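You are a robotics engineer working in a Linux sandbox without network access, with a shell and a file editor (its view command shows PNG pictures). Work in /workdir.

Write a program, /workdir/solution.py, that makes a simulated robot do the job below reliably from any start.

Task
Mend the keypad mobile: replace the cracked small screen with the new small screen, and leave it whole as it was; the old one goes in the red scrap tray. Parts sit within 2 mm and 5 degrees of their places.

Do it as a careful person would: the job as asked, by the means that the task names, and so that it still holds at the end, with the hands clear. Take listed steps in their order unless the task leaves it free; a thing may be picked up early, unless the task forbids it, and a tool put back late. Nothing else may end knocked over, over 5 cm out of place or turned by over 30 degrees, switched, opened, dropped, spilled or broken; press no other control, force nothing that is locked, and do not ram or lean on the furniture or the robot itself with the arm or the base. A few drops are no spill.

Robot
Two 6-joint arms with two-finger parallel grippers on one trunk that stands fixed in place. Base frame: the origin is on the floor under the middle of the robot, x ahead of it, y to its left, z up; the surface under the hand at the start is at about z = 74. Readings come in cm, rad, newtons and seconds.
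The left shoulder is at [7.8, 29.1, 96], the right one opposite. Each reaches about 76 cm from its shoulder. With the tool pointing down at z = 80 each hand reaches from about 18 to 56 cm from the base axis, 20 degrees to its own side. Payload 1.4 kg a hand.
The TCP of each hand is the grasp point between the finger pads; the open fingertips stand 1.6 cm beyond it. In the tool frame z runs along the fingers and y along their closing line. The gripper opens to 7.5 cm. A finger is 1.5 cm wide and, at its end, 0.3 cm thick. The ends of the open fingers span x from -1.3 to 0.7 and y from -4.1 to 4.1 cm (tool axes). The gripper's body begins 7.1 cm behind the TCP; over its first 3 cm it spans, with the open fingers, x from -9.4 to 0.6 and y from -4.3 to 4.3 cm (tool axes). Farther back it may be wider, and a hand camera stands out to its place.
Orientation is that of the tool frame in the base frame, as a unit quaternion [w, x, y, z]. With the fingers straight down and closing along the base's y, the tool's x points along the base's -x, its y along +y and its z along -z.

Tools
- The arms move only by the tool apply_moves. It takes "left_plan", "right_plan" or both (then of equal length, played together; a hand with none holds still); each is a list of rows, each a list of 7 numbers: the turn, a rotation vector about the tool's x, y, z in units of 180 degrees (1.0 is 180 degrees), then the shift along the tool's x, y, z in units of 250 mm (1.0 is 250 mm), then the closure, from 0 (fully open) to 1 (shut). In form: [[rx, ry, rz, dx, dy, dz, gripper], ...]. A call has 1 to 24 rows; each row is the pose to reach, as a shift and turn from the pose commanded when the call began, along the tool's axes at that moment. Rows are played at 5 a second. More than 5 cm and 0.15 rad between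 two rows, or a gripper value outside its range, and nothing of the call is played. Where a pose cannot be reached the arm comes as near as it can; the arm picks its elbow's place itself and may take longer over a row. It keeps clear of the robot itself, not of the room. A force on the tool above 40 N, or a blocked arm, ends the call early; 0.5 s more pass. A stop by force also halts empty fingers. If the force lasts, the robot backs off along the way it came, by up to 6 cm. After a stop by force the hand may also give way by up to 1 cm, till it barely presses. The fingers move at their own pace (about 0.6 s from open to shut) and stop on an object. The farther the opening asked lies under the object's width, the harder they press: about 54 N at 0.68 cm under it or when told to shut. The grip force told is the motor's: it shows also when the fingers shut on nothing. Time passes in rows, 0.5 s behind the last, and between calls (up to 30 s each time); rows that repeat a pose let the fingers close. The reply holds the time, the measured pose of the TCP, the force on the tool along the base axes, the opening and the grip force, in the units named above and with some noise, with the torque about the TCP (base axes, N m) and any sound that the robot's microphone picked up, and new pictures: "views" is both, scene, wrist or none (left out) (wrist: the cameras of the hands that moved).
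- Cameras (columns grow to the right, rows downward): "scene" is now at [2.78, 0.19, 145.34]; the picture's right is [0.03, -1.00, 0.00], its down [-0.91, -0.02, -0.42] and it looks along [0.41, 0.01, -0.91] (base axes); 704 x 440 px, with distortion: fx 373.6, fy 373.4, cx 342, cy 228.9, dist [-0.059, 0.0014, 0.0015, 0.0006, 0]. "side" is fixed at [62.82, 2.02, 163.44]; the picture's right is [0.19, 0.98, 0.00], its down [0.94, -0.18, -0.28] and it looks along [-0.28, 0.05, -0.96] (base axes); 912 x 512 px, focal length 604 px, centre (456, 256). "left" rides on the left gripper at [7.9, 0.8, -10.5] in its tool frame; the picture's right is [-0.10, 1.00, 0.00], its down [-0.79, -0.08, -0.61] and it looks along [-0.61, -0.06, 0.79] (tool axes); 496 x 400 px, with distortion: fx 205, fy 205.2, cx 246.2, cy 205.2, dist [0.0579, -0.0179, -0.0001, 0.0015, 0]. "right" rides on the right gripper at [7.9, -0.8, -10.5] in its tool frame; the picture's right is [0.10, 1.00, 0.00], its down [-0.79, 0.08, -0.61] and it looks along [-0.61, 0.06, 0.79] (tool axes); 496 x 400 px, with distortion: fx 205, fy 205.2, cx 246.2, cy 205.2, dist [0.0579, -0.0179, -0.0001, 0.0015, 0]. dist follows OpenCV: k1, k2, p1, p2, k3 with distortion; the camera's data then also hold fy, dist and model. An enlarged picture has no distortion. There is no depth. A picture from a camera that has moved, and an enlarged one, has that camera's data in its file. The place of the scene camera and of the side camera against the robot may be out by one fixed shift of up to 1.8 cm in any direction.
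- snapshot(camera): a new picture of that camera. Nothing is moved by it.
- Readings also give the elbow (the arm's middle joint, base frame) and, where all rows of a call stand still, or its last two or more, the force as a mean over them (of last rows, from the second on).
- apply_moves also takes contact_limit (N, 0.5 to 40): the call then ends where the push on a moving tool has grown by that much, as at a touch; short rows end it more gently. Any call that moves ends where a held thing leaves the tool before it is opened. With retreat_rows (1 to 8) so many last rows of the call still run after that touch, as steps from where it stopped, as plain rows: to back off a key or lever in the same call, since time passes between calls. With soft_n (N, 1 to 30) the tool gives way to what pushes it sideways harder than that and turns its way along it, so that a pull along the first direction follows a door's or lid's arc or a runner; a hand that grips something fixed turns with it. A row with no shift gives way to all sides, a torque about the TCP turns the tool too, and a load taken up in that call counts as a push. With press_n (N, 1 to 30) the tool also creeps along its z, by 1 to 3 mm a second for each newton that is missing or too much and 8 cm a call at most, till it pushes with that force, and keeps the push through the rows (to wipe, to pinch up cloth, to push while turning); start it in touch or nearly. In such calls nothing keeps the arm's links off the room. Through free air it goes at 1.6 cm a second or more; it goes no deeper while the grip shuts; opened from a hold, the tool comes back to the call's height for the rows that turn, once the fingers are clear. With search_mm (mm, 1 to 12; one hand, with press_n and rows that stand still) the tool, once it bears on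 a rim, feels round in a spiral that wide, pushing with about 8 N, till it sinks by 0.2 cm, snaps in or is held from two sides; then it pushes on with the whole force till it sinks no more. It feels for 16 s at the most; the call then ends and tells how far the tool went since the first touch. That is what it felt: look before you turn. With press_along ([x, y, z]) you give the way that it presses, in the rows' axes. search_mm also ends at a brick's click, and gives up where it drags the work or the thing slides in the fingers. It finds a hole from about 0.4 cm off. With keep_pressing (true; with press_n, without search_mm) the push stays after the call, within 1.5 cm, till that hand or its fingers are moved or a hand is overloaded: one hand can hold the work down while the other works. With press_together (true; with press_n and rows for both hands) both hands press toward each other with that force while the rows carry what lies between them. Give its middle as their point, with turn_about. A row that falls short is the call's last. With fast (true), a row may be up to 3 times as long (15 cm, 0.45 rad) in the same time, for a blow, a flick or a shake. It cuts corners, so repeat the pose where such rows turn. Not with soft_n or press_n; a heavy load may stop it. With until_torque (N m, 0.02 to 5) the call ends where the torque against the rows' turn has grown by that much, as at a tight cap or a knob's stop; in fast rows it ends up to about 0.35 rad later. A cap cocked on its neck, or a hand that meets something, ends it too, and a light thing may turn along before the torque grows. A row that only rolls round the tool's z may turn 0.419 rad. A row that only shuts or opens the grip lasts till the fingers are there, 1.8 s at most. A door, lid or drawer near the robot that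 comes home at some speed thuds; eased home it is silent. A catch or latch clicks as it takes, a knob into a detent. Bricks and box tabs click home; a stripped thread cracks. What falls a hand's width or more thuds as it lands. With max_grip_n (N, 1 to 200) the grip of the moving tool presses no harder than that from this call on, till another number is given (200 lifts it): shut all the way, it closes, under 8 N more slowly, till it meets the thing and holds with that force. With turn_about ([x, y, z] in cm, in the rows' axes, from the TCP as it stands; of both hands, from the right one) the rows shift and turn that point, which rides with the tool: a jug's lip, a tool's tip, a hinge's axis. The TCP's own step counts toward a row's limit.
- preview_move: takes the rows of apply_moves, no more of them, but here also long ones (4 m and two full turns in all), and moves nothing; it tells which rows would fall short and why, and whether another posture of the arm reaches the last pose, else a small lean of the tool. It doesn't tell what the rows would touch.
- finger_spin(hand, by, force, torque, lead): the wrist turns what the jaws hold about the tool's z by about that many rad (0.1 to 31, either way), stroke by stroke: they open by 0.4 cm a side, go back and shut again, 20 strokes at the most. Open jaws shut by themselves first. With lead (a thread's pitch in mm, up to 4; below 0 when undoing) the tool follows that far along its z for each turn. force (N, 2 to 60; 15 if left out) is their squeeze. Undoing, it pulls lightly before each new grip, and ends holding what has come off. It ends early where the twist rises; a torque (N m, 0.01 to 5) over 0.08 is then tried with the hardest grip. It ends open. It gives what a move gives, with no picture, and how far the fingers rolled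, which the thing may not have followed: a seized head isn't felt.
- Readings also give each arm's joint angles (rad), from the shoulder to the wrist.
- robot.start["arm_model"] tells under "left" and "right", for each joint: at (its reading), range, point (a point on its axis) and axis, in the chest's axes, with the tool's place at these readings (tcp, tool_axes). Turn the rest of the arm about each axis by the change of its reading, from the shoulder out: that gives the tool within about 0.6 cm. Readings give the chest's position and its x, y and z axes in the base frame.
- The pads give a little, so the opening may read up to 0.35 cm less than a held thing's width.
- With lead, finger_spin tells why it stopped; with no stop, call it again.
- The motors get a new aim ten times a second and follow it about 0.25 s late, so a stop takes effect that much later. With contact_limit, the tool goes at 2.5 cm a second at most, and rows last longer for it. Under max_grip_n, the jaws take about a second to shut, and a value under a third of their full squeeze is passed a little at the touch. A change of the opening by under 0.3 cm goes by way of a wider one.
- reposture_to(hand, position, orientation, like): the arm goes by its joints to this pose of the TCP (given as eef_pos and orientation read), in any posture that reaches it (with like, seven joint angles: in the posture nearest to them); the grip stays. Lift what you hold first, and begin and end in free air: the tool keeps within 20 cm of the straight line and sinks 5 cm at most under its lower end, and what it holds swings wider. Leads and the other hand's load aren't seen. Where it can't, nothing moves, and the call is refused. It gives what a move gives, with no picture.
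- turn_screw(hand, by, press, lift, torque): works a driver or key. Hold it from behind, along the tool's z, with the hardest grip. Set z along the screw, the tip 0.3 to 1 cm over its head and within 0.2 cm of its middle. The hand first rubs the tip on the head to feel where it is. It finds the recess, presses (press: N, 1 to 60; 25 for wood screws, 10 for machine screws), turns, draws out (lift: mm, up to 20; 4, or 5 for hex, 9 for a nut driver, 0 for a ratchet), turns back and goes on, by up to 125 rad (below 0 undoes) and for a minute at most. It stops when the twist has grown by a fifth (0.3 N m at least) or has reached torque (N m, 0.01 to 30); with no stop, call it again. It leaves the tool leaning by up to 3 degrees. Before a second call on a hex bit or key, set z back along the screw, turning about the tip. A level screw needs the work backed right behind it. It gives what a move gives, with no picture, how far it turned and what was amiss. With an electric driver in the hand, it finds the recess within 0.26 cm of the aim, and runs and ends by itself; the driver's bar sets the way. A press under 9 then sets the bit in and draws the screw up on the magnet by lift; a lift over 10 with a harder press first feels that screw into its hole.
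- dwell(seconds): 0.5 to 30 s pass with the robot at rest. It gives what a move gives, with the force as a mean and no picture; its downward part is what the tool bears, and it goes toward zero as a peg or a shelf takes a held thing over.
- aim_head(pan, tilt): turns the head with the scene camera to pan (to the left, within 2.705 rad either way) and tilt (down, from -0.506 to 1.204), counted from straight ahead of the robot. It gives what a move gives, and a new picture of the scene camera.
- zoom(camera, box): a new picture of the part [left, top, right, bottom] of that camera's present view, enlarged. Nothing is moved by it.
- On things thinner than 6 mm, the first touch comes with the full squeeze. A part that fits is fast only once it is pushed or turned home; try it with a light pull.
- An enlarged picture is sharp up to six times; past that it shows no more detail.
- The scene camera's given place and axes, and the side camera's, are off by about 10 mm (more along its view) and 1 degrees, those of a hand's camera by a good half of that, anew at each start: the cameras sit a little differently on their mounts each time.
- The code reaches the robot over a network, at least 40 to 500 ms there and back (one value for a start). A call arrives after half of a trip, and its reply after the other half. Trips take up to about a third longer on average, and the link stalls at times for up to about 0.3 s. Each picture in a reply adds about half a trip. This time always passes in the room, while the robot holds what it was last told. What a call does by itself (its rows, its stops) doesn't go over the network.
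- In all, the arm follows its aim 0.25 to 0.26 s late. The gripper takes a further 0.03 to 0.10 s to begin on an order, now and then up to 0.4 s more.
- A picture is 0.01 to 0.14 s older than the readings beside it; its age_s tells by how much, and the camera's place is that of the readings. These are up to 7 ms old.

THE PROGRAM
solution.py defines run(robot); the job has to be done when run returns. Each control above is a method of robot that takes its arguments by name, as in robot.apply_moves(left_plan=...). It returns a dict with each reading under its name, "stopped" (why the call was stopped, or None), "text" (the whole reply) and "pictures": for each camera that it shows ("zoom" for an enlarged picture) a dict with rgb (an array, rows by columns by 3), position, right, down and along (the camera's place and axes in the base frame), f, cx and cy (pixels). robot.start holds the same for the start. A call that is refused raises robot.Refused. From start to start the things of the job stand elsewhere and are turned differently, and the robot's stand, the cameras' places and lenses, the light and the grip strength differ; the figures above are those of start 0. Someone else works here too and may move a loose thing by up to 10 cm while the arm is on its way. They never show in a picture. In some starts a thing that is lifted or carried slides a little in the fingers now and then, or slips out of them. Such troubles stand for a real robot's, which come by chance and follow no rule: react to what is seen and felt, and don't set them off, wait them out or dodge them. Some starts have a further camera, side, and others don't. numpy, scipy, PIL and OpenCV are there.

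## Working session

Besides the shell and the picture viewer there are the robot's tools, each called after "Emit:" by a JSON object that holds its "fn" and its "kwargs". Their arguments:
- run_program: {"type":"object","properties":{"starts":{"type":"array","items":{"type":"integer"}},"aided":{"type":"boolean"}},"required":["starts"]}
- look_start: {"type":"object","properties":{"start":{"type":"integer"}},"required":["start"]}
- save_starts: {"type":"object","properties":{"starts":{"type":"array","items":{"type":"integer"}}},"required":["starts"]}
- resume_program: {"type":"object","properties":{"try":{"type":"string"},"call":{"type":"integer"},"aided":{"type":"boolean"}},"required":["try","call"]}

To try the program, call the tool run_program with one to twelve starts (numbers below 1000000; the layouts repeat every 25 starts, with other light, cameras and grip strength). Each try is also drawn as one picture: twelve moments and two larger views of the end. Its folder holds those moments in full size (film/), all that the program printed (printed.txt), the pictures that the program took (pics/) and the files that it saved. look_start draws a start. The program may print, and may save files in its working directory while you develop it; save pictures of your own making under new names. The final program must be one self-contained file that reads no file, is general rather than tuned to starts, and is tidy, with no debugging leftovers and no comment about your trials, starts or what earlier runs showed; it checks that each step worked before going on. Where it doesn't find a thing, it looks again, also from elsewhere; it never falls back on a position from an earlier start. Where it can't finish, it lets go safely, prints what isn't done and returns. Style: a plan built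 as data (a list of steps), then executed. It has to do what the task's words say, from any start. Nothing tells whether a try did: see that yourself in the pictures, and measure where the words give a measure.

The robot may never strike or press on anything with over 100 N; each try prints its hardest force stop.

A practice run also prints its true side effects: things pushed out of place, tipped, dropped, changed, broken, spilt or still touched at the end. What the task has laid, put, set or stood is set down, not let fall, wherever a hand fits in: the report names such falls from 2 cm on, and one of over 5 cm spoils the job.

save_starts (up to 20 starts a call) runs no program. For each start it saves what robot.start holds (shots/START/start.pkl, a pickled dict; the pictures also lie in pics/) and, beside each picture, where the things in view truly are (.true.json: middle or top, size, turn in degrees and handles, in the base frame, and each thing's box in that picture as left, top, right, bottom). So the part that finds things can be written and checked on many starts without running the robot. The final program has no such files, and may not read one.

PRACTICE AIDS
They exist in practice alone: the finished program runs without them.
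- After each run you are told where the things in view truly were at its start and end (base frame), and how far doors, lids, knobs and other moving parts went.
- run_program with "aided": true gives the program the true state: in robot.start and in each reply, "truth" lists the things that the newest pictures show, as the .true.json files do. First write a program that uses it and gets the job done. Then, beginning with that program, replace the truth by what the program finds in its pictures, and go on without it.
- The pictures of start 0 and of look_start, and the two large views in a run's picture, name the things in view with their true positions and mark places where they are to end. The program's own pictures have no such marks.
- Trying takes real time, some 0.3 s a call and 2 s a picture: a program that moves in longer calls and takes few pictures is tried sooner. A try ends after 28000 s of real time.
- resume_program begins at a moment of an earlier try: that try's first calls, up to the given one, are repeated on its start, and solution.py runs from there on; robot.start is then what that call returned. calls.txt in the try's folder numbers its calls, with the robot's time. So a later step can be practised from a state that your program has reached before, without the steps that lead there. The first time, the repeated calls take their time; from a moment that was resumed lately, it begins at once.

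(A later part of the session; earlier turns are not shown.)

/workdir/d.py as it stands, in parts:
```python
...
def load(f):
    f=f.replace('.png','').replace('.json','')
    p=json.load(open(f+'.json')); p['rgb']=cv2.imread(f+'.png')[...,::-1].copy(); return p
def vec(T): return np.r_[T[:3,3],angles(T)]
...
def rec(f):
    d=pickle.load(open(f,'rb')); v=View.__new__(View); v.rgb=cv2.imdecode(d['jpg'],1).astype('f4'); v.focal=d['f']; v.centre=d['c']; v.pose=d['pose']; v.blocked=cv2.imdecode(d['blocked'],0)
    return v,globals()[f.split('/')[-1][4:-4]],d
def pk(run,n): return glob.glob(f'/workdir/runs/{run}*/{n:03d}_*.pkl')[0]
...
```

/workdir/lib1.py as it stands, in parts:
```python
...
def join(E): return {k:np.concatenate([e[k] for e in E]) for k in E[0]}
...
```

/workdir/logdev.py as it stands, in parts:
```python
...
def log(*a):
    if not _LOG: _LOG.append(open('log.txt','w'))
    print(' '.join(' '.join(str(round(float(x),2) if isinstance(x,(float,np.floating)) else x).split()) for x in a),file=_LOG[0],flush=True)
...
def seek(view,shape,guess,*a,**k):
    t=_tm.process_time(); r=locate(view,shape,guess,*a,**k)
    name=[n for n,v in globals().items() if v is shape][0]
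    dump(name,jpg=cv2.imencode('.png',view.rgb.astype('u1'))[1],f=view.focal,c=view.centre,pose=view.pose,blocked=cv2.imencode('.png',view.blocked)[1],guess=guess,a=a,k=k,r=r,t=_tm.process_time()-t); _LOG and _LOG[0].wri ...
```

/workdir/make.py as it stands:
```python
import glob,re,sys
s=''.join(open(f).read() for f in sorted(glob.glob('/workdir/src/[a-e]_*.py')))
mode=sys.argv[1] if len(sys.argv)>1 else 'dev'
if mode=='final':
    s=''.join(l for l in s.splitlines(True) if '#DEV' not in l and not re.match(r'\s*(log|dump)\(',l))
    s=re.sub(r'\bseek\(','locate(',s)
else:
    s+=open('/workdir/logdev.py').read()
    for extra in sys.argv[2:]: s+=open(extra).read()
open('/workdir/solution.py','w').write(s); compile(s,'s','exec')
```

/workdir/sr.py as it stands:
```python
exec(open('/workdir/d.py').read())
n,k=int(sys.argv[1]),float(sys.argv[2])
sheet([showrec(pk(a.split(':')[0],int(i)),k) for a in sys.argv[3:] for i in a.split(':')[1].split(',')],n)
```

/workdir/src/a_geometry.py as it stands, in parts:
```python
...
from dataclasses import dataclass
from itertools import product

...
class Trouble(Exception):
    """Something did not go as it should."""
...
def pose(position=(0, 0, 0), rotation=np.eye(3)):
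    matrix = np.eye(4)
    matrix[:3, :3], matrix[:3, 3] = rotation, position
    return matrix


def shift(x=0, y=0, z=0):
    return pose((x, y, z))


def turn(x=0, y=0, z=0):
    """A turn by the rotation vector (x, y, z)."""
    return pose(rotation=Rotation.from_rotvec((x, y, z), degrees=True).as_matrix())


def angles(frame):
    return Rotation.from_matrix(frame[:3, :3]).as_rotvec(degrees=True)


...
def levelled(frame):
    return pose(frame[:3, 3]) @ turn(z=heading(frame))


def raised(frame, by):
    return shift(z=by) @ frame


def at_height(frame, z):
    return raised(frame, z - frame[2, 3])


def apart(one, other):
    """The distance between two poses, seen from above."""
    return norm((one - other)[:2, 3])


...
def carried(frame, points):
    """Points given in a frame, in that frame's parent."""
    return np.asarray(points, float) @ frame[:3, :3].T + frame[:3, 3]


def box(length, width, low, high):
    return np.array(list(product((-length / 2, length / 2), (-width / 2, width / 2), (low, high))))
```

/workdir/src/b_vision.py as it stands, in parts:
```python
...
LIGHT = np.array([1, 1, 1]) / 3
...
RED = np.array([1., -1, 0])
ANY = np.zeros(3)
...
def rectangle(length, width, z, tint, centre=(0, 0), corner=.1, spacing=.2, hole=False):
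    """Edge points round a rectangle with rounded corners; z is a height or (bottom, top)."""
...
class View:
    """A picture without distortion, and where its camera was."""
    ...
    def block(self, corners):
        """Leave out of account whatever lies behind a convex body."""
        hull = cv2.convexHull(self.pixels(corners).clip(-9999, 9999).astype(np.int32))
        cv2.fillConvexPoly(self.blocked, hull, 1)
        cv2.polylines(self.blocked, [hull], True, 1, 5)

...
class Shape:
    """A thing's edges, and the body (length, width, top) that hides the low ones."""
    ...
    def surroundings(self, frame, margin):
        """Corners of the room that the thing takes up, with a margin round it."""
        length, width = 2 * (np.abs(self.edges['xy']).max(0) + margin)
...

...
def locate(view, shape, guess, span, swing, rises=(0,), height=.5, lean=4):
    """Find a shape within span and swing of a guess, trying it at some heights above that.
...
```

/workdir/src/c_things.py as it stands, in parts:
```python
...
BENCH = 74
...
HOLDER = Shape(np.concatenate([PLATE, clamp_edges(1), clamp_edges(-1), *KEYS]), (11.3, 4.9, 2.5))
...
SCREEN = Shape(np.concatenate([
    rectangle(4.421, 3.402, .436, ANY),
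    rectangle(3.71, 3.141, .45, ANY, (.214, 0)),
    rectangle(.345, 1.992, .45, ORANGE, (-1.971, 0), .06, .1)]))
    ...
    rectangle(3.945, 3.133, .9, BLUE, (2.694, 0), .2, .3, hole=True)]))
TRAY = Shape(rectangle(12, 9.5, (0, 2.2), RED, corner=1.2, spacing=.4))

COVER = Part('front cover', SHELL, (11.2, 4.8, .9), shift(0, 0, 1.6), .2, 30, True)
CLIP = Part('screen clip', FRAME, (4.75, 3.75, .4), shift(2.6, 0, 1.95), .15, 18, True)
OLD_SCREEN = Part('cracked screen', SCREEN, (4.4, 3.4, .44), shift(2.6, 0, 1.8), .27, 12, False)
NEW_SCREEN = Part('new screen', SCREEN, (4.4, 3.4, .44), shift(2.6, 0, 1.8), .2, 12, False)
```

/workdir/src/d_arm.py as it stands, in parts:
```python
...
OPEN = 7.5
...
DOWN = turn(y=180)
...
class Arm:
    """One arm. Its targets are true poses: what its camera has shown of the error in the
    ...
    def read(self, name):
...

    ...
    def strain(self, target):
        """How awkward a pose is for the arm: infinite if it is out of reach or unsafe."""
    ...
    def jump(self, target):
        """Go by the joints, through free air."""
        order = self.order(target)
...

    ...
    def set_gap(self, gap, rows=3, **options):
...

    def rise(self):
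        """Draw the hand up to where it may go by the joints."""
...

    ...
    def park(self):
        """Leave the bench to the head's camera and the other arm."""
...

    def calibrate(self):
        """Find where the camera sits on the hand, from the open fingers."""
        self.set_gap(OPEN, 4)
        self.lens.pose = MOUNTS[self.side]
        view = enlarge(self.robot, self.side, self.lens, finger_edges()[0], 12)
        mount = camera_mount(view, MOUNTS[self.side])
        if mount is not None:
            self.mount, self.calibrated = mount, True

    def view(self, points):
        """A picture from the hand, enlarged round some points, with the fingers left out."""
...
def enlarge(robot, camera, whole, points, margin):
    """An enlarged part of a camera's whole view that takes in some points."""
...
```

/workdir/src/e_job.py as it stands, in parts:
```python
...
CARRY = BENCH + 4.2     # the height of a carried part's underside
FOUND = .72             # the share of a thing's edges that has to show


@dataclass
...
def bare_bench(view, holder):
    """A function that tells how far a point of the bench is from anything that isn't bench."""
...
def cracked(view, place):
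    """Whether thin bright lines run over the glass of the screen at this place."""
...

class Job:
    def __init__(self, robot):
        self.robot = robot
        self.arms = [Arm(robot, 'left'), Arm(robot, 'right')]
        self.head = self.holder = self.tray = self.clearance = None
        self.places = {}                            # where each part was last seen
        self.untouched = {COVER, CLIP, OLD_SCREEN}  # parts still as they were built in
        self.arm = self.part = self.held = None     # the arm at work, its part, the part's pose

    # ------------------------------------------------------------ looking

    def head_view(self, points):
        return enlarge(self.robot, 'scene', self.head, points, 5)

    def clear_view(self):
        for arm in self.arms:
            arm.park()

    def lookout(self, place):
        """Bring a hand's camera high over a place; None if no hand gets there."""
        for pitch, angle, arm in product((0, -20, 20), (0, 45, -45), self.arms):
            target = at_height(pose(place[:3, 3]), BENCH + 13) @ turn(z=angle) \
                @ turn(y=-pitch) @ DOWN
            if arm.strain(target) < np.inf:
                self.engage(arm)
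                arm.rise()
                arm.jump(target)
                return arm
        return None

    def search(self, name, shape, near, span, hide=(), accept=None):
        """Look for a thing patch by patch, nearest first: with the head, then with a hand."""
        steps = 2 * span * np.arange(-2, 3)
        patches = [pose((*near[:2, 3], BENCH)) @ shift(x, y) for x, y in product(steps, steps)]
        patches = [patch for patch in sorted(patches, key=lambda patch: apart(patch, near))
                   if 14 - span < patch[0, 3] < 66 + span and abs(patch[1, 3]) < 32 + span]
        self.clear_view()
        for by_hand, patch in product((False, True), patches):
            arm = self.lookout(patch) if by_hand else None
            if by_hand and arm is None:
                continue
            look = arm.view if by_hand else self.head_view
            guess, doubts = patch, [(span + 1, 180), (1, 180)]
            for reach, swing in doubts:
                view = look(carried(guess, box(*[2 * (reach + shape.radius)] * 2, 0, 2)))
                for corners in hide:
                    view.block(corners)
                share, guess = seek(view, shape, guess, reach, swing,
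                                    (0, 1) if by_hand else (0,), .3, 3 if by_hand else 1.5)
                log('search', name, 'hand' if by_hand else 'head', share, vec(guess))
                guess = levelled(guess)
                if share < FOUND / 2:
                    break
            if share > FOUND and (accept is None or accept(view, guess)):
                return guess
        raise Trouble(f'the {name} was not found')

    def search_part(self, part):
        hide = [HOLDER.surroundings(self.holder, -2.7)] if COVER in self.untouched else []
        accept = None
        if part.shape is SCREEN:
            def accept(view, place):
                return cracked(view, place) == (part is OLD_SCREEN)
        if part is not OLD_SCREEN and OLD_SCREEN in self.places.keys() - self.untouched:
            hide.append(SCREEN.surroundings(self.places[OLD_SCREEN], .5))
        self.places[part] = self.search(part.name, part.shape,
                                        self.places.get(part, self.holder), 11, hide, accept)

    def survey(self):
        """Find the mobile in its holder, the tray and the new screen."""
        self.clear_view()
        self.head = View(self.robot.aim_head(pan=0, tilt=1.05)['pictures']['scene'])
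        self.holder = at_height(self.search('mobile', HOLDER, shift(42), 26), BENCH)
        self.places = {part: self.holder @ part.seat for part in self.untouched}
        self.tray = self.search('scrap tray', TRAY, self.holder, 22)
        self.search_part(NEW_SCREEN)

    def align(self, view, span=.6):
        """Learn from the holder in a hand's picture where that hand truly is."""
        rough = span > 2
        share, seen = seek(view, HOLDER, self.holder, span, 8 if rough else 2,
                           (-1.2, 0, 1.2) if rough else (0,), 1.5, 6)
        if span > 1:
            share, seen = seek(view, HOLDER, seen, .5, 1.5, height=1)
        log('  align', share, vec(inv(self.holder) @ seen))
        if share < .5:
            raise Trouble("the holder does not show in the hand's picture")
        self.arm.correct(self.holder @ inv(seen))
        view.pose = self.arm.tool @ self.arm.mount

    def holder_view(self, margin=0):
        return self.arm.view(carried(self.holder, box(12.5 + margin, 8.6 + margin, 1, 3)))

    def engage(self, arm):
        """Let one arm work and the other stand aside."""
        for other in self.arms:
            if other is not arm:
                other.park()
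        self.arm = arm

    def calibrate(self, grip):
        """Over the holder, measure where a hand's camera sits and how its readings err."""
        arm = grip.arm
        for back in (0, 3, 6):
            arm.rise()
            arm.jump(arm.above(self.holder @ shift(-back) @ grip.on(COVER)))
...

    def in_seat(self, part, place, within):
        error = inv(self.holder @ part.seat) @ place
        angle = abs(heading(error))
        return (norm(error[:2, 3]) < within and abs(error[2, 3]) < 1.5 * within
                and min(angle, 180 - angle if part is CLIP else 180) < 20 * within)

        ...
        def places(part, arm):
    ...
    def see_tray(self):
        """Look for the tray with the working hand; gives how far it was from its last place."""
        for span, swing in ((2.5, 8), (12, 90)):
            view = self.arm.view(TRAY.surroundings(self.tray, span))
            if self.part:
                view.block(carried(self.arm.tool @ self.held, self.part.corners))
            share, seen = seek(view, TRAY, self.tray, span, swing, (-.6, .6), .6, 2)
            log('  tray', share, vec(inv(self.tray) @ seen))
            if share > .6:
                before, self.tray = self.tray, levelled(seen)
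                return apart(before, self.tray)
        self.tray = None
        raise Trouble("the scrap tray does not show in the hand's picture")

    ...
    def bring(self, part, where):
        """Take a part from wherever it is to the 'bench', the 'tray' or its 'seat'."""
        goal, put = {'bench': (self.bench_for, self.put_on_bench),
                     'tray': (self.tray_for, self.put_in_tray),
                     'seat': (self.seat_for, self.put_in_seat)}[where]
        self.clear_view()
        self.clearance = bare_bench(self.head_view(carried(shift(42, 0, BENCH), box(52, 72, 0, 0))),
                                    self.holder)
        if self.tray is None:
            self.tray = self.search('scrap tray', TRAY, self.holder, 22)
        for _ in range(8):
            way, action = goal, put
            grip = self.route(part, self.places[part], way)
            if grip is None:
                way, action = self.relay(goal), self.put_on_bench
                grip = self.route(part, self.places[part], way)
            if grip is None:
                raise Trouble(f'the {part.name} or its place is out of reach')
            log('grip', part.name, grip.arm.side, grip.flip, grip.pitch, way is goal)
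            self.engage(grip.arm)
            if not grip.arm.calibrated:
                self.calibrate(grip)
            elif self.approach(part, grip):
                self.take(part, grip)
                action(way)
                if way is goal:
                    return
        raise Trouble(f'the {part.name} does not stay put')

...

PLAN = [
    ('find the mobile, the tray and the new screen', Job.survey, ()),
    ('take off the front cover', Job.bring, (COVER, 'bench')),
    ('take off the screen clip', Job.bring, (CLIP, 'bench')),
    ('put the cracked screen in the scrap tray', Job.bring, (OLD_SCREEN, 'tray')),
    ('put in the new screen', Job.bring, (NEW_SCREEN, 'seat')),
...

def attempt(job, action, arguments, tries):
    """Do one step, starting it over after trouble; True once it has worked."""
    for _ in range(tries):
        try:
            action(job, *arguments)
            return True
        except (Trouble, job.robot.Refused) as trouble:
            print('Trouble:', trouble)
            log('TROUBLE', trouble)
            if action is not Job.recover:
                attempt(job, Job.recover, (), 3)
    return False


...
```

View /workdir/v/a.png

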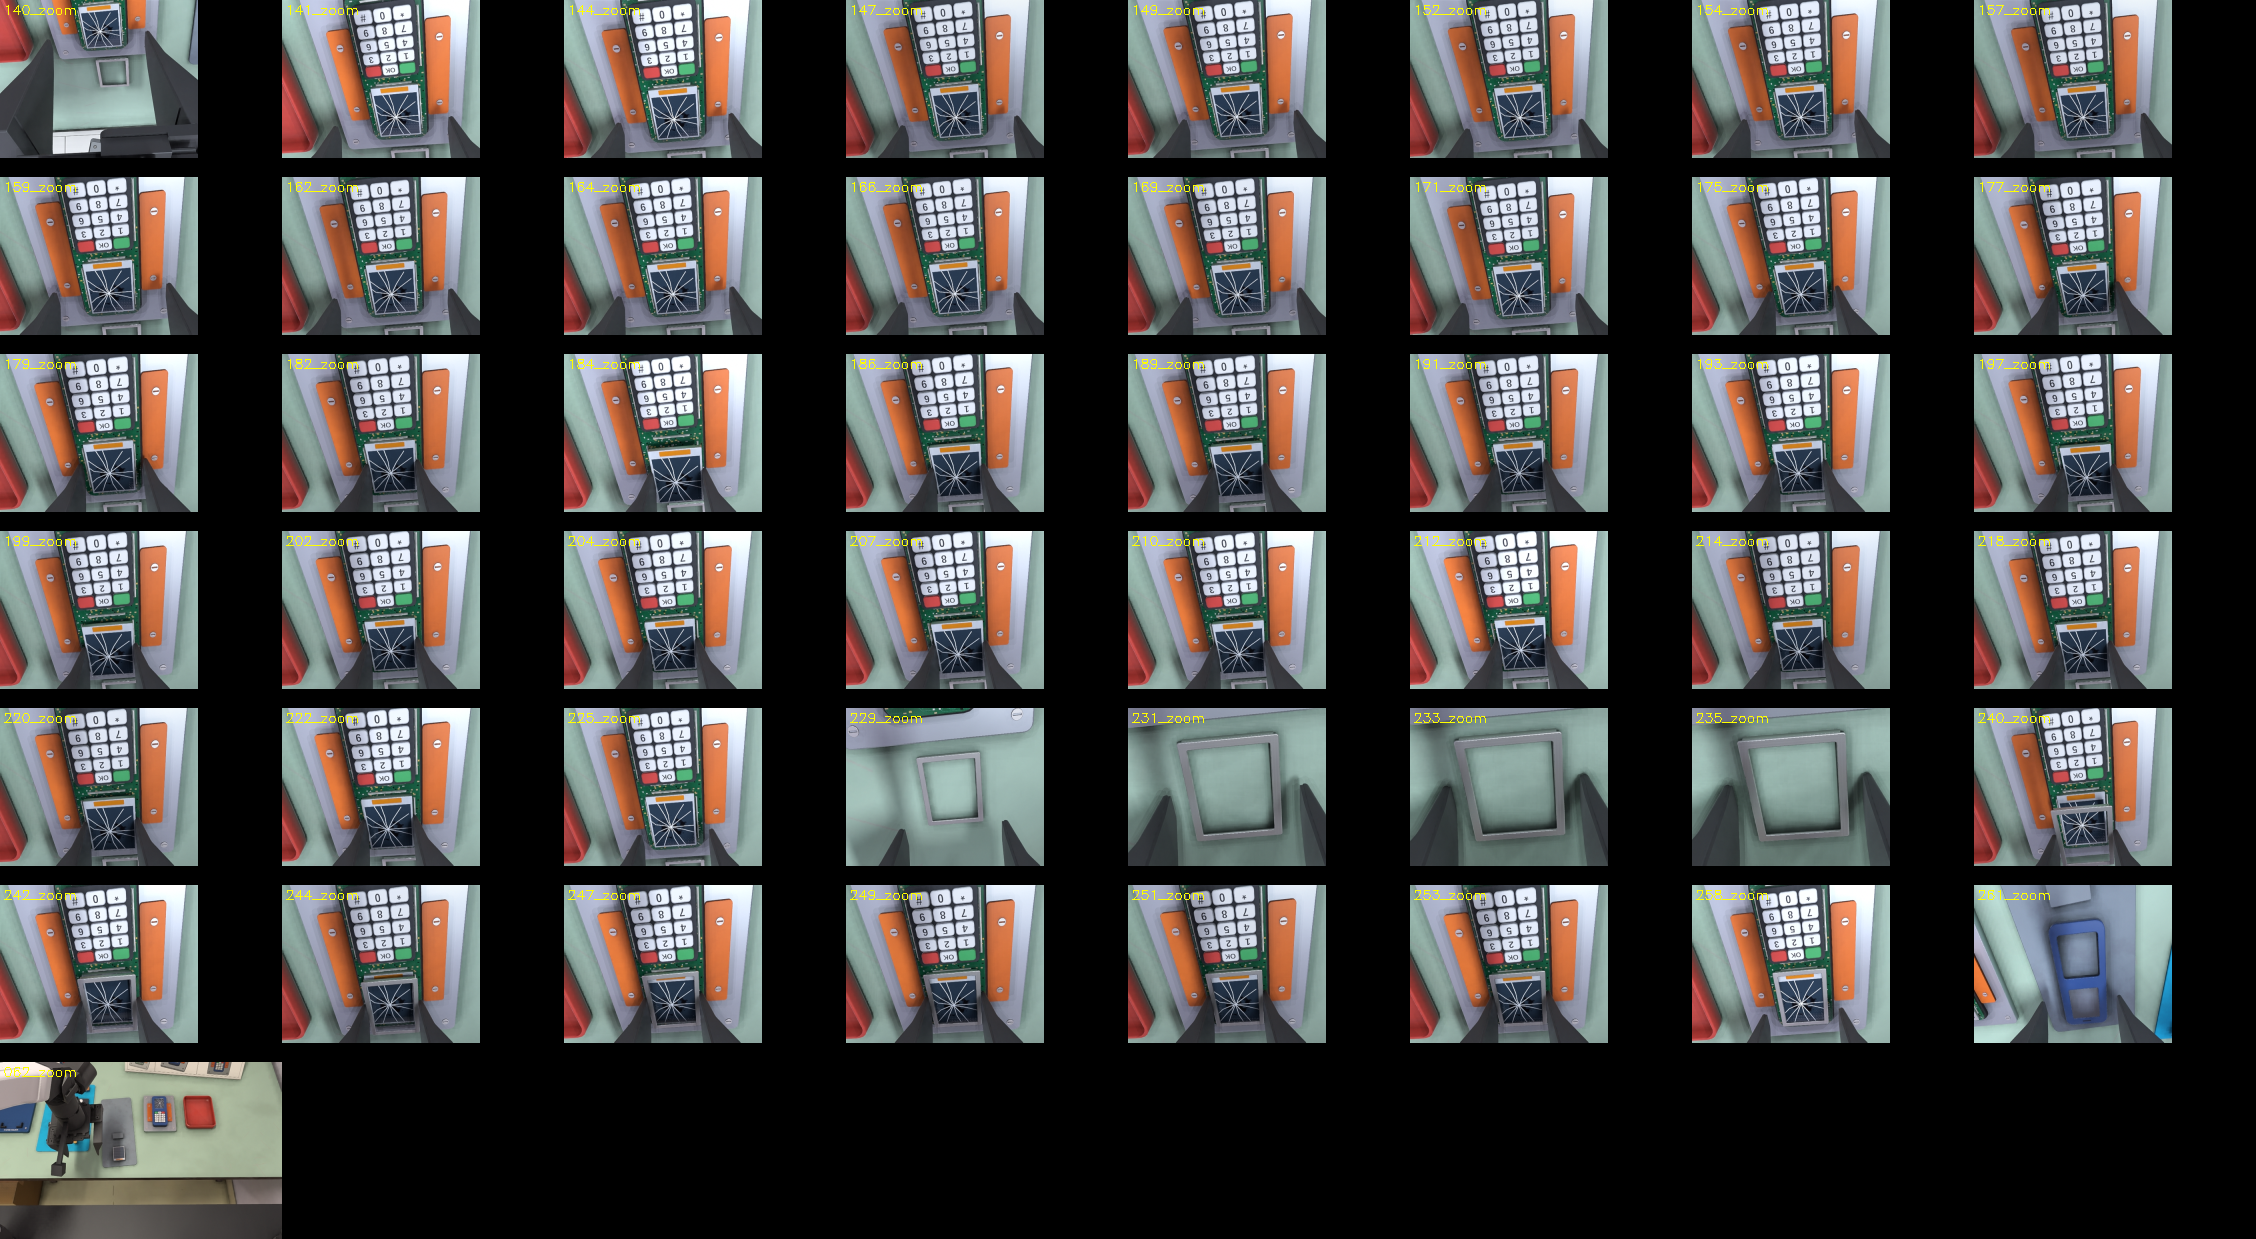

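```bash
cd /workdir && python3 - <<'EOF'
import re
p='src/c_things.py'; s=open(p).read()
s=s.replace("rectangle(4.421, 3.402, .436, ANY)","rectangle(4.421, 3.402, .436, LIGHT)").replace("rectangle(3.71, 3.141, .45, ANY, (.214, 0))","rectangle(3.71, 3.141, .45, -LIGHT, (.214, 0))")
open(p,'w').write(s)
EOF
cat > t.py <<'EOF'
exec(open('/workdir/d.py').read())
for run in ('013_start0','013_start7'):
    v,sh,d=rec(pk(run,2))
    q,T=locate(v,sh,d['guess'],1,3,(0,),3,1.5); print('holder',q,vec(T))
    ray=v.pose[:3,3]-T[:3,3]; H=levelled(pose(ray*(74-T[2,3])/ray[2])@T); C=H@inv(T); print(vec(H), vec(C@v.pose)-vec(v.pose))
    v,sh,d=rec(pk(run,4)); v.pose=C@v.pose
    q,T=locate(v,sh,d['guess'],2,3,(0,),3,1.5); print('tray',q,vec(T))
    for f in sorted(glob.glob(f'runs/{run}/*SCREEN.pkl')):
        v,sh,d=rec(f)
        if v.pose[2,3]>130: v.pose=C@v.pose
        t=time.time(); q,T=locate(v,sh,raised(d['guess'],.6),*d['a'][:2],(0,),.6,1.5); print(f[-14:],round(d['r'][0],2),round(q,2),vec(T),round(time.time()-t,1))
EOF
python3 t.py
```

```text
holder 0.9040209767182207 [38.98  10.286 74.824 -0.465 -0.459 44.52 ]
[39.387 10.405 74.     0.     0.    44.522] [ 1.138 -0.193 -0.512 -0.207  0.333  0.776]
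tray 0.9362392733263327 [  49.647    1.148   72.406    0.116    1.124 -135.197]
005_SCREEN.pkl 0.25 0.29 [44.164  0.401 74.588  0.007  0.07  45.466] 1.7
006_SCREEN.pkl 0.72 0.98 [21.831 11.275 75.028 -0.136 -0.088 48.338] 1.7
007_SCREEN.pkl 0.72 0.98 [21.785 11.239 75.142 -0.415  0.19  48.389] 0.6
008_SCREEN.pkl 0.31 0.26 [ 44.184   0.135  74.592   0.004   0.085 -46.505] 1.6
009_SCREEN.pkl 0.24 0.41 [51.057 38.654 74.767  0.221 -0.745 34.097] 1.6
010_SCREEN.pkl 0.26 0.23 [ 71.955  18.841  74.798  -0.301   0.405 116.713] 1.6
011_SCREEN.pkl 0.19 0.14 [ 21.418 -23.936  74.612   0.009   0.007  -1.518] 1.7
012_SCREEN.pkl 0.37 0.3 [  22.404   41.38    74.556   -0.526   -0.11  -137.25 ] 1.7
013_SCREEN.pkl 0.37 0.36 [  22.366   41.323   74.606   -0.738    0.186 -137.348] 0.6
014_SCREEN.pkl 0.2 0.1 [49.054 -4.681 74.601 -0.058  0.047 43.746] 1.6
015_SCREEN.pkl 0.16 0.41 [ 73.021  42.978  74.471  -1.639   0.548 -57.641] 1.7
016_SCREEN.pkl 0.02 0.01 [ 45.621 -25.029  74.602   0.002   0.004  44.849] 1.7
017_SCREEN.pkl 0.11 0.17 [   9.667  -44.214   74.606    0.009    0.017 -107.344] 1.7
018_SCREEN.pkl 0.26 0.1 [ 53.83  -32.803  74.564  -0.016  -0.034  44.423] 1.8
019_SCREEN.pkl 0.33 0.09 [37.291  7.994 74.571  0.023 -0.004 45.03 ] 1.7
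020_SCREEN.pkl 0.37 0.26 [ 29.98  -22.02   74.634   0.007  -0.056 136.197] 1.6
021_SCREEN.pkl 0.2 0.2 [ 43.25   -0.786  74.583   0.082   0.137 -45.614] 0.7
022_SCREEN.pkl 0.27 0.09 [ 51.109  39.949  74.644  -0.004   0.004 104.986] 1.6
023_SCREEN.pkl 0.37 0.12 [72.725 21.718 74.649  0.013  0.014 83.105] 1.5
024_SCREEN.pkl 0.16 0.1 [  62.949   39.509   74.989   -0.011    0.156 -151.224] 0.6
025_SCREEN.pkl 0.36 0.28 [ 29.666 -39.1    74.534   0.061  -0.063 136.499] 1.6
026_SCREEN.pkl 0.25 0.12 [ 29.516 -38.779  75.549   0.029  -0.023 134.912] 0.6
holder 0.8481047889032911 [50.945 -5.877 74.653 -0.226 -0.656  0.354]
[51.378 -5.931 74.     0.     0.     0.355] [ 1.254 -0.335 -0.093 -0.266  0.378  0.81 ]
tray 0.9329525868423136 [  52.58   -19.384   72.527   -1.625   -0.354 -179.916]
005_SCREEN.pkl 0.32 0.21 [ 47.904 -16.36   74.599   0.051   0.078 -89.929] 1.6
006_SCREEN.pkl 0.17 0.06 [36.721  6.056 74.667  0.021 -0.25   5.55 ] 1.6
007_SCREEN.pkl 0.28 0.27 [ 47.906 -16.389  74.606   0.029   0.025 -90.642] 1.5
008_SCREEN.pkl 0.25 0.22 [ 55.623  20.651  74.571  -0.093  -0.025 -91.771] 1.4
009_SCREEN.pkl 0.35 0.38 [ 76.105 -12.969  74.574   1.082  -0.021 160.182] 1.5
010_SCREEN.pkl 0.19 0.21 [ 23.668 -24.659  74.576  -0.025  -0.035   0.551] 1.4
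011_SCREEN.pkl 0.78 0.98 [36.573  6.801 74.831  0.124 -0.096  5.673] 1.5
012_SCREEN.pkl 0.52 1.0 [36.524  6.769 74.912  0.077  0.338  5.652] 0.6
013_SCREEN.pkl 0.23 0.3 [ 85.003 -31.089  74.64   -0.494  -0.456  82.685] 1.6
014_SCREEN.pkl 0.24 0.16 [61.396 20.921 74.705 -0.59  -0.566 93.456] 1.6
015_SCREEN.pkl 0.0 0.0 [  -5.016  -17.882   74.6     -0.      -0.    -180.   ] 1.5
016_SCREEN.pkl 0.41 0.32 [ 58.979  29.529  74.725   0.445  -0.53  -91.441] 1.6
017_SCREEN.pkl 0.39 0.37 [ 60.548  29.932  74.662  -0.612   0.042 178.227] 0.6
018_SCREEN.pkl 0.07 0.0 [  -5.016  -39.882   74.6     -0.      -0.    -180.   ] 1.6
019_SCREEN.pkl 0.0 0.0 [  -5.016    4.118   74.6     -0.      -0.    -180.   ] 1.7
020_SCREEN.pkl 0.13 0.06 [  39.186   28.667   74.912    1.896    0.131 -179.667] 1.7
021_SCREEN.pkl 0.42 0.17 [84.804 30.834 74.596 -0.137  0.033 -8.159] 1.7
022_SCREEN.pkl 0.39 0.25 [ 60.661  29.499  74.633  -0.33    0.601 -91.549] 0.7
023_SCREEN.pkl 0.1 0.0 [  -1.416   49.518   74.6     -0.      -0.    -128.571] 1.8
024_SCREEN.pkl 0.33 0.23 [46.964 -4.481 74.565  0.075 -0.057  3.864] 1.6
025_SCREEN.pkl 0.45 0.0 [  40.856    1.644   74.61     0.006   -0.004 -172.061] 1.8
026_SCREEN.pkl 0.14 0.14 [  33.502    3.635   75.295    0.311    0.131 -177.55 ] 0.7
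027_SCREEN.pkl 0.32 0.22 [ 52.131 -20.362  74.588  -0.004  -0.003  95.515] 1.8
028_SCREEN.pkl 0.48 0.3 [59.399 21.754 74.337 -0.289  0.368 85.331] 1.6
029_SCREEN.pkl 0.3 0.19 [59.195 21.782 74.693 -0.148 -0.534 86.304] 0.6
030_SCREEN.pkl 0.32 0.26 [ 25.517 -31.107  74.592  -0.003  -0.01   93.395] 1.7
031_SCREEN.pkl 0.69 0.89 [33.745  7.971 74.408  0.235  0.333  2.373] 1.7
032_SCREEN.pkl 1.0 1.0 [33.971  7.865 74.099  2.018  0.954  2.447] 0.7
```

```bash
cd /workdir && python3 sr.py 2 1.2 013_start0:4 013_start7:4
```

```text
(no output)
```

View /workdir/v/a.png

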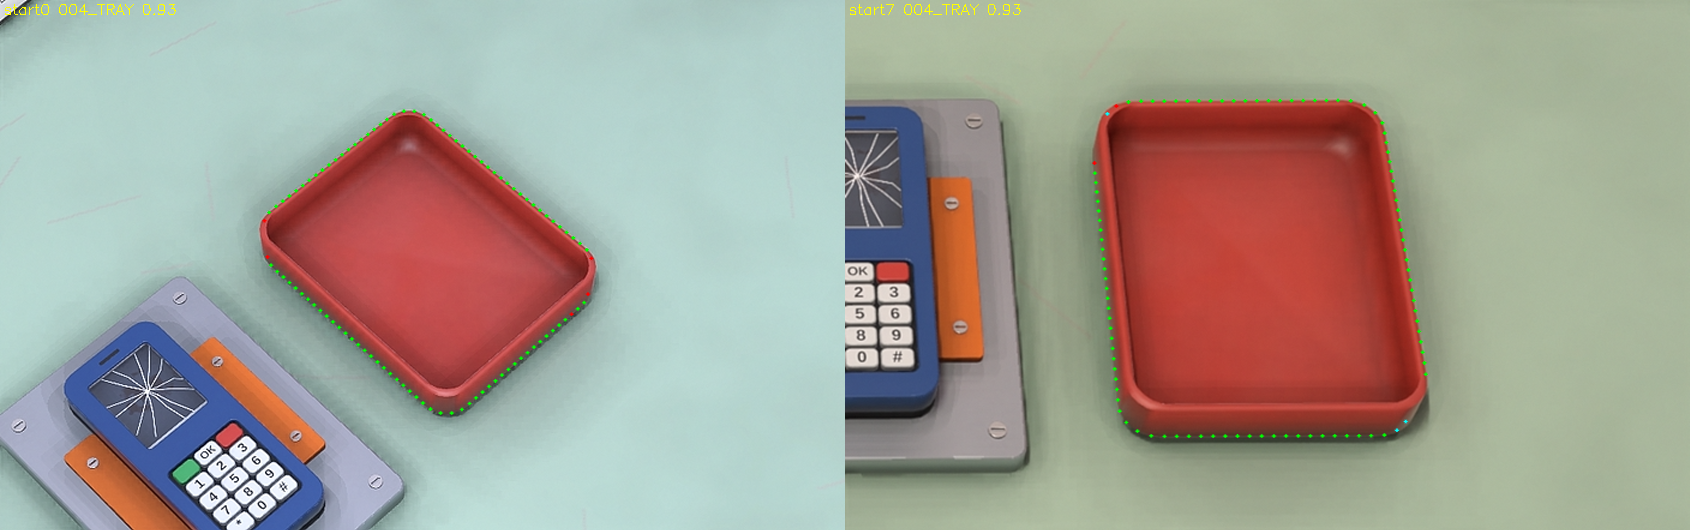

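```bash
cd /workdir && cat > t.py <<'EOF'
exec(open('/workdir/d.py').read())
for run in ('013_start0','013_start7'):
    v,sh,d=rec(pk(run,2))
    q,T=locate(v,sh,d['guess'],1,3,(0,),3,1.5)
    ray=v.pose[:3,3]-T[:3,3]; H=levelled(pose(ray*(74-T[2,3])/ray[2])@T); C=H@inv(T)
    v,sh,d=rec(pk(run,4)); v.pose=C@v.pose
    for L,W,lo,c in ((12,9.5,.5,1.2),(11.9,9.4,.5,1.2),(11.95,9.45,.7,1.2),(11.95,9.45,.7,1.0),(11.95,9.45,.7,1.4)):
        sh=Shape(rectangle(L,W,(lo,2.15),RED,corner=c,spacing=.4))
        q,T=locate(v,sh,d['guess'],2,3,(0,),3,1.5); print(L,W,lo,c,round(q,3),vec(inv(H)@T),np.median(abs(v.last['misses'])).round(2))
EOF
python3 t.py; python3 - <<'EOF'
import json,glob
for i in range(25):
    t={x['name']:x for x in json.load(open(f'/workdir/shots/{i}/pics/000_scene.true.json'))['things']}
    print(i,t.get('red scrap tray',{}).get('size'),end=' ')
EOF
```

```text
12 9.5 0.5 1.2 0.989 [   0.162  -13.185   -0.323    0.117    0.437 -179.899] 0.04
11.9 9.4 0.5 1.2 0.981 [  -0.13   -12.921    0.308   -0.187    0.135 -179.989] 0.04
11.95 9.45 0.7 1.2 0.974 [  -0.217  -12.84     0.419   -0.134    0.033 -179.989] 0.05
11.95 9.45 0.7 1.0 0.854 [  -0.216  -12.841    0.418   -0.134    0.095 -179.98 ] 0.06
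11.95 9.45 0.7 1.4 0.875 [  -0.231  -12.827    0.449   -0.136    0.12  -179.981] 0.05
12 9.5 0.5 1.2 0.981 [   0.413  -13.164   -0.563    0.627    0.439 -179.857] 0.07
11.9 9.4 0.5 1.2 0.959 [  -0.046  -12.981    0.13     0.239    0.228 -179.938] 0.06
11.95 9.45 0.7 1.2 0.978 [  -0.081  -12.961    0.111    1.172    0.609 -179.77 ] 0.06
11.95 9.45 0.7 1.0 0.85 [  -0.058  -12.972    0.077    1.232    0.572 -179.761] 0.08
11.95 9.45 0.7 1.4 0.876 [  -0.067  -12.969    0.091    1.25     0.538 -179.75 ] 0.07
0 [9.5, 12.0, 2.2] 1 None 2 [9.5, 12.0, 2.2] 3 [9.5, 12.0, 2.2] 4 None 5 None 6 None 7 [9.5, 12.0, 2.2] 8 [9.5, 12.0, 2.2] 9 [9.5, 12.0, 2.2] 10 None 11 None 12 [9.5, 12.0, 2.2] 13 [9.5, 12.0, 2.2] 14 [9.5, 12.0, 2.2] 15 [9.5, 12.0, 2.2] 16 [9.5, 12.0, 2.2] 17 [9.5, 12.0, 2.2] 18 None 19 None 20 [9.5, 12.0, 2.2] 21 [9.5, 12.0, 2.2] 22 [9.5, 12.0, 2.2] 23 [9.5, 12.0, 2.2] 24 [9.5, 12.0, 2.2] 
```

```bash
cd /workdir && python3 - <<'EOF'
p='src/c_things.py'; s=open(p).read()
s=s.replace("rectangle(12, 9.5, (0, 2.2), RED","rectangle(11.95, 9.45, (.5, 2.15), RED")
open(p,'w').write(s)
p='src/a_geometry.py'; s=open(p).read()
s=s.replace("from itertools import product","from itertools import cycle, product")
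open(p,'w').write(s)
p='src/d_arm.py'; s=open(p).read()
s=s.replace('''        """Find where the camera sits on the hand, from the open fingers."""''','''        """Find where the camera sits on the hand, from the open fingers; True if that worked."""''')
s=s.replace('''        if mount is not None:
            self.mount, self.calibrated = mount, True
''','''        if mount is not None:
            self.mount = mount
        return mount is not None
''')
open(p,'w').write(s)
p='src/e_job.py'; s=open(p).read()
a=s.index("class Job:"); b=s.index("    def align(self")
s=s[:a]+'''class Job:
    def __init__(self, robot):
        self.robot = robot
        self.arms = [Arm(robot, 'left'), Arm(robot, 'right')]
        self.pans = cycle((0, .25, -.25))
        self.head = self.clearance = None
        self.holder = self.tray = AHEAD
        self.untouched = {COVER, CLIP, OLD_SCREEN}  # parts still as they were built in
        self.places = {part: self.holder @ part.seat for part in self.untouched}
        self.arm = self.part = self.held = None     # the arm at work, its part, the part's pose

    # ------------------------------------------------------------ looking

    def head_view(self, points):
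        view = enlarge(self.robot, 'scene', self.head, points, 5)
        view.pose = self.head.pose
        return view

    def clear_view(self):
        for arm in self.arms:
            arm.park()

    def engage(self, arm):
        """Let one arm work and the other stand aside."""
        for other in self.arms:
            if other is not arm:
                other.park()
        self.arm = arm

    def lookout(self, place, arms):
        """Bring a hand's camera high over a place; True if one of the arms gets there."""
        for pitch, angle, arm in product((0, 14, -14, 28), (0, 45, -45), arms):
            target = at_height(place, BENCH + 11) @ turn(z=angle) @ turn(y=-pitch) @ DOWN
            if arm.strain(target) < np.inf:
                self.engage(arm)
                arm.rise()
                arm.jump(target)
                return True
        return False

    def outlooks(self, near, span, hands):
        """A camera and a patch of the bench, one after another: the head's first, then a hand's."""
        self.clear_view()
        steps = 2 * span * np.arange(-2, 3)
        patches = [pose((*near[:2, 3], BENCH)) @ shift(x, y) for x, y in product(steps, steps)]
        for patch in sorted(patches, key=lambda patch: apart(patch, near)):
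            if (np.abs(patch - AHEAD)[:2, 3] < np.array([26, 32]) + span).all():
                yield self.head_view, patch
        for x, y in product((-12, 0), (0, 14, -14)):
            if self.lookout(self.holder @ shift(x, y), hands):
                yield self.arm.view, self.holder @ shift(x - 3, y)

    def search(self, name, shape, near, span, hide=(), accept=None):
        """Look for a thing all over the bench, beginning near a place."""
        first = shape is HOLDER
        for look, guess in self.outlooks(near, span, [] if first else self.arms):
            rises = (.5,) if look == self.head_view else (0, 1)
            for reach in (span + 1, 1):
                view = look(carried(guess, box(*[2 * (reach + shape.radius)] * 2, 0, 2)))
                for corners in hide:
                    view.block(corners)
                share, seen = seek(view, shape, at_height(guess, BENCH) if reach > 1 else guess,
                                   reach, 180, rises if reach > 1 else (0,), 3 if first else .6, 2)
                log('search', name, look == self.head_view, share, vec(seen))
                guess = levelled(seen)
                if share < FOUND / 2:
                    break
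            if share > FOUND and (accept is None or accept(view, seen)):
                return seen
        raise Trouble(f'the {name} was not found')

    def search_part(self, part):
        hide = [HOLDER.surroundings(self.holder, -2.7)] if COVER in self.untouched else []
        accept = None
        if part.shape is SCREEN:
            def accept(view, place):
                return cracked(view, place) == (part is OLD_SCREEN)
        if part is not OLD_SCREEN and OLD_SCREEN not in self.untouched:
            hide.append(SCREEN.surroundings(self.places[OLD_SCREEN], .5))
        near = self.places.get(part, self.holder)
        self.places[part] = levelled(self.search(part.name, part.shape, near, 11, hide, accept))

    def look_round(self):
        """Find the mobile in its holder, and the tray. The holder stands level on the bench,
        which shows how the head's camera is off."""
        self.clear_view()
        self.head = View(self.robot.aim_head(pan=next(self.pans), tilt=1.05)['pictures']['scene'])
        seen = self.search('mobile', HOLDER, self.holder, 26)
        ray = self.head.pose[:3, 3] - seen[:3, 3]
        holder = levelled(pose(ray * (BENCH - seen[2, 3]) / ray[2]) @ seen)
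        self.head.pose = holder @ inv(seen) @ self.head.pose
        for part, place in self.places.items():
            if self.in_seat(part, place, .45):
                self.places[part] = holder @ inv(self.holder) @ place
        self.holder = holder
        self.tray = at_height(levelled(self.search('scrap tray', TRAY, holder, 22)), BENCH)

'''+s[b:]
a=s.index("    def engage(self, arm):",s.index("    def holder_view")); b=s.index("    def in_seat(self")
s=s[:a]+'''    def calibrate(self, arm=None):
        """Over the holder, measure where a hand's camera sits and how its readings err."""
        arm = arm or min(self.arms, key=lambda arm: apart(pose(arm.chain.points[0]), self.holder))
        if not any(self.lookout(self.holder @ shift(x), [arm]) and arm.calibrate()
                   for x in (1, -2, -5)):
            raise Trouble("the fingers do not show clearly in the hand's picture")
        self.align(self.holder_view(9), 4.5)
        log('  bias', arm.offset, angles(pose(rotation=arm.twist)))
        arm.calibrated = True
        for other in self.arms:
            if not other.calibrated:
                other.offset = arm.offset

'''+s[b:]
s=s.replace('''FOUND = .72             # the share of a thing's edges that has to show
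''','''FOUND = .72             # the share of a thing's edges that has to show
AHEAD = shift(41, 0, BENCH)     # the middle of what the hands reach
''')
s=s.replace('''                before, self.tray = self.tray, levelled(seen)
                return apart(before, self.tray)
        self.tray = None
''','''                before, self.tray = self.tray, levelled(seen)
                return apart(before, self.tray)
''')
s=s.replace('''        self.clearance = bare_bench(self.head_view(carried(shift(42, 0, BENCH), box(52, 72, 0, 0))),
                                    self.holder)
        if self.tray is None:
            self.tray = self.search('scrap tray', TRAY, self.holder, 22)
''','''        self.clearance = bare_bench(self.head_view(carried(AHEAD, box(52, 72, 0, 0))), self.holder)
''')
s=s.replace("self.calibrate(grip)","self.calibrate(grip.arm)")
s=s.replace('''        arm.rise()
        arm.set_gap(OPEN)

''','''        arm.rise()
        arm.set_gap(OPEN)
        arm.calibrated = False

''')
s=s.replace('''    ('find the mobile, the tray and the new screen', Job.survey, ()),
''','''    ('find the mobile and the scrap tray', Job.look_round, ()),
    ('measure the nearer hand', Job.calibrate, ()),
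    ('find the new screen', Job.search_part, (NEW_SCREEN,)),
''')
a=s.index("def attempt(job")
s=s[:a]+'''def attempt(job, action, arguments=(), tries=3, remedies=()):
    """Do one step, starting it over after trouble; True once it has worked."""
    for _ in range(tries):
        try:
            action(job, *arguments)
            return True
        except (Trouble, job.robot.Refused) as trouble:
            print('Trouble:', trouble)
            log('TROUBLE', trouble)
        for remedy in remedies:
            attempt(job, remedy)
    return False


def run(robot):
    job = Job(robot)
    for done, (name, action, arguments) in enumerate(PLAN):
        log('====', name)
        if not attempt(job, action, arguments, TRIES, (Job.recover, Job.look_round)):
            print('Not done:', '; '.join(step[0] for step in PLAN[done:]))
            break
    attempt(job, Job.clear_view)
'''
s=s.replace("PLAN = [","TRIES = 6\nPLAN = [")
open(p,'w').write(s)
EOF
echo "TRIES = 2" > few.py; python3 make.py dev few.py
```

```text
(no output)
```

Emit:
{"fn": "run_program", "kwargs": {"starts": [0,7]}}

```text
start 0: the program ran to its end; ended at 246 s after 136 calls; force stops 0; side effects: none; picture: runs/014_start0/film.png
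truly, at the start (base frame, cm): keypad middle [36.6, 7.6, 76.2], turned -45.0 degrees; new small screen middle [20.9, 10.1, 75.2], turned -41.0 degrees; front cover middle [38.4, 9.4, 76.0], turned -45.0 degrees; cracked small screen middle [40.2, 11.2, 76.0], turned -45.0 degrees; scrap top [47.6, 0.2, 74.4], turned -45.0 degrees; parts mat middle [26.7, 16.7, 74.5], turned -41.0 degrees; charging port board middle [19.3, 27.8, 75.2], turned -48.0 degrees; earpiece middle [15.6, 24.1, 75.2], turned -42.0 degrees; fingerprint sensor plate middle [23.0, 31.5, 75.0], turned -47.0 degrees; red scrap tray middle [47.6, 0.2, 75.1], turned -45.0 degrees; small main board middle [26.8, 35.3, 75.2], turned -43.0 degrees; parts mat middle [16.5, 30.6, 74.5], turned -45.0 degrees; twin camera middle [14.6, 34.7, 75.3], turned -49.0 degrees; compact battery middle [19.9, 39.9, 75.3], turned -47.0 degrees; leaflet middle [63.7, 30.4, 87.3], turned -41.0 degrees
truly, at the end (base frame, cm): keypad middle [36.6, 7.6, 76.2], turned -45.0 degrees; new small screen middle [20.9, 10.1, 75.2], turned -41.0 degrees; screen clip middle [35.8, -3.5, 74.2], turned -45.0 degrees; front cover middle [27.9, -0.3, 74.5], turned -45.0 degrees; cracked small screen middle [46.7, 0.2, 74.6], turned -25.0 degrees; scrap top [47.6, 0.2, 74.4], turned -45.0 degrees; small main board middle [26.8, 35.3, 75.2], turned -43.0 degrees; compact battery middle [19.9, 39.9, 75.3], turned -47.0 degrees; fingerprint sensor plate middle [23.0, 31.5, 75.0], turned -47.0 degrees; twin camera middle [14.6, 34.7, 75.3], turned -49.0 degrees; charging port board middle [19.3, 27.8, 75.2], turned -48.0 degrees; parts mat middle [16.5, 30.6, 74.5], turned -45.0 degrees; leaflet middle [25.9, 64.1, 87.3], turned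 -45.0 degrees; parts mat middle [26.7, 16.7, 74.5], turned -41.0 degrees; leaflet middle [63.7, 30.4, 87.3], turned -41.0 degrees
Trouble: it found no way there; nothing moved
Trouble: it found no way there; nothing moved
Not done: put in the new screen; click on the screen clip; click on the front cover

start 7: the program ran to its end; ended at 187 s after 77 calls; force stops 0; side effects: none; picture: runs/014_start7/film.png
truly, at the start (base frame, cm): keypad middle [46.2, -5.5, 76.2], turned -90.0 degrees; new small screen middle [34.0, 7.3, 75.2], turned -85.0 degrees; front cover middle [48.8, -5.5, 76.0], turned -90.0 degrees; cracked small screen middle [51.4, -5.5, 76.0], turned -90.0 degrees; scrap top [48.8, -18.5, 74.4], turned -90.0 degrees; parts mat middle [42.7, 8.1, 74.5], turned -85.0 degrees; vibration motor middle [38.1, 21.0, 75.2], turned -93.0 degrees; red scrap tray middle [48.8, -18.5, 75.1], turned -90.0 degrees; earpiece middle [43.1, 21.0, 75.2], turned -87.0 degrees; charging port board middle [48.3, 21.0, 75.2], turned -93.0 degrees; slotted speaker mesh middle [38.7, 29.2, 75.1], turned -90.0 degrees; loudspeaker middle [44.3, 29.2, 75.2], turned -87.0 degrees; parts mat middle [48.3, 25.0, 74.5], turned -90.0 degrees; fingerprint sensor plate middle [53.5, 21.0, 75.0], turned -92.0 degrees; twin camera middle [49.9, 29.2, 75.3], turned -94.0 degrees; small main board middle [58.9, 21.0, 75.2], turned -88.0 degrees
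truly, at the end (base frame, cm): keypad middle [46.2, -5.5, 76.2], turned -90.0 degrees; new small screen middle [34.0, 7.3, 75.2], turned -85.0 degrees; screen clip middle [51.4, -5.5, 76.1], turned -90.0 degrees; front cover middle [34.8, -5.7, 74.5], turned -90.0 degrees; cracked small screen middle [51.4, -5.5, 76.0], turned -90.0 degrees; scrap top [48.8, -18.5, 74.4], turned -90.0 degrees; slotted speaker mesh middle [38.7, 29.2, 75.1], turned -90.0 degrees; loudspeaker middle [44.3, 29.2, 75.2], turned -87.0 degrees; vibration motor middle [38.1, 21.0, 75.2], turned -93.0 degrees; earpiece middle [43.1, 21.0, 75.2], turned -87.0 degrees; twin camera middle [49.9, 29.2, 75.3], turned -94.0 degrees; parts mat middle [48.3, 25.0, 74.5], turned -90.0 degrees; charging port board middle [48.3, 21.0, 75.2], turned -93.0 degrees; parts mat middle [47.8, 59.5, 74.5], turned -90.0 degrees; compact battery middle [57.3, 29.2, 75.3], turned -92.0 degrees; fingerprint sensor plate middle [53.5, 21.0, 75.0], turned -92.0 degrees
Trouble: the front cover does not lie where it was put
Trouble: the front cover is no longer under the hand
Not done: take off the front cover; take off the screen clip; put the cracked screen in the scrap tray; put in the new screen; click on the screen clip; click on the front cover
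```

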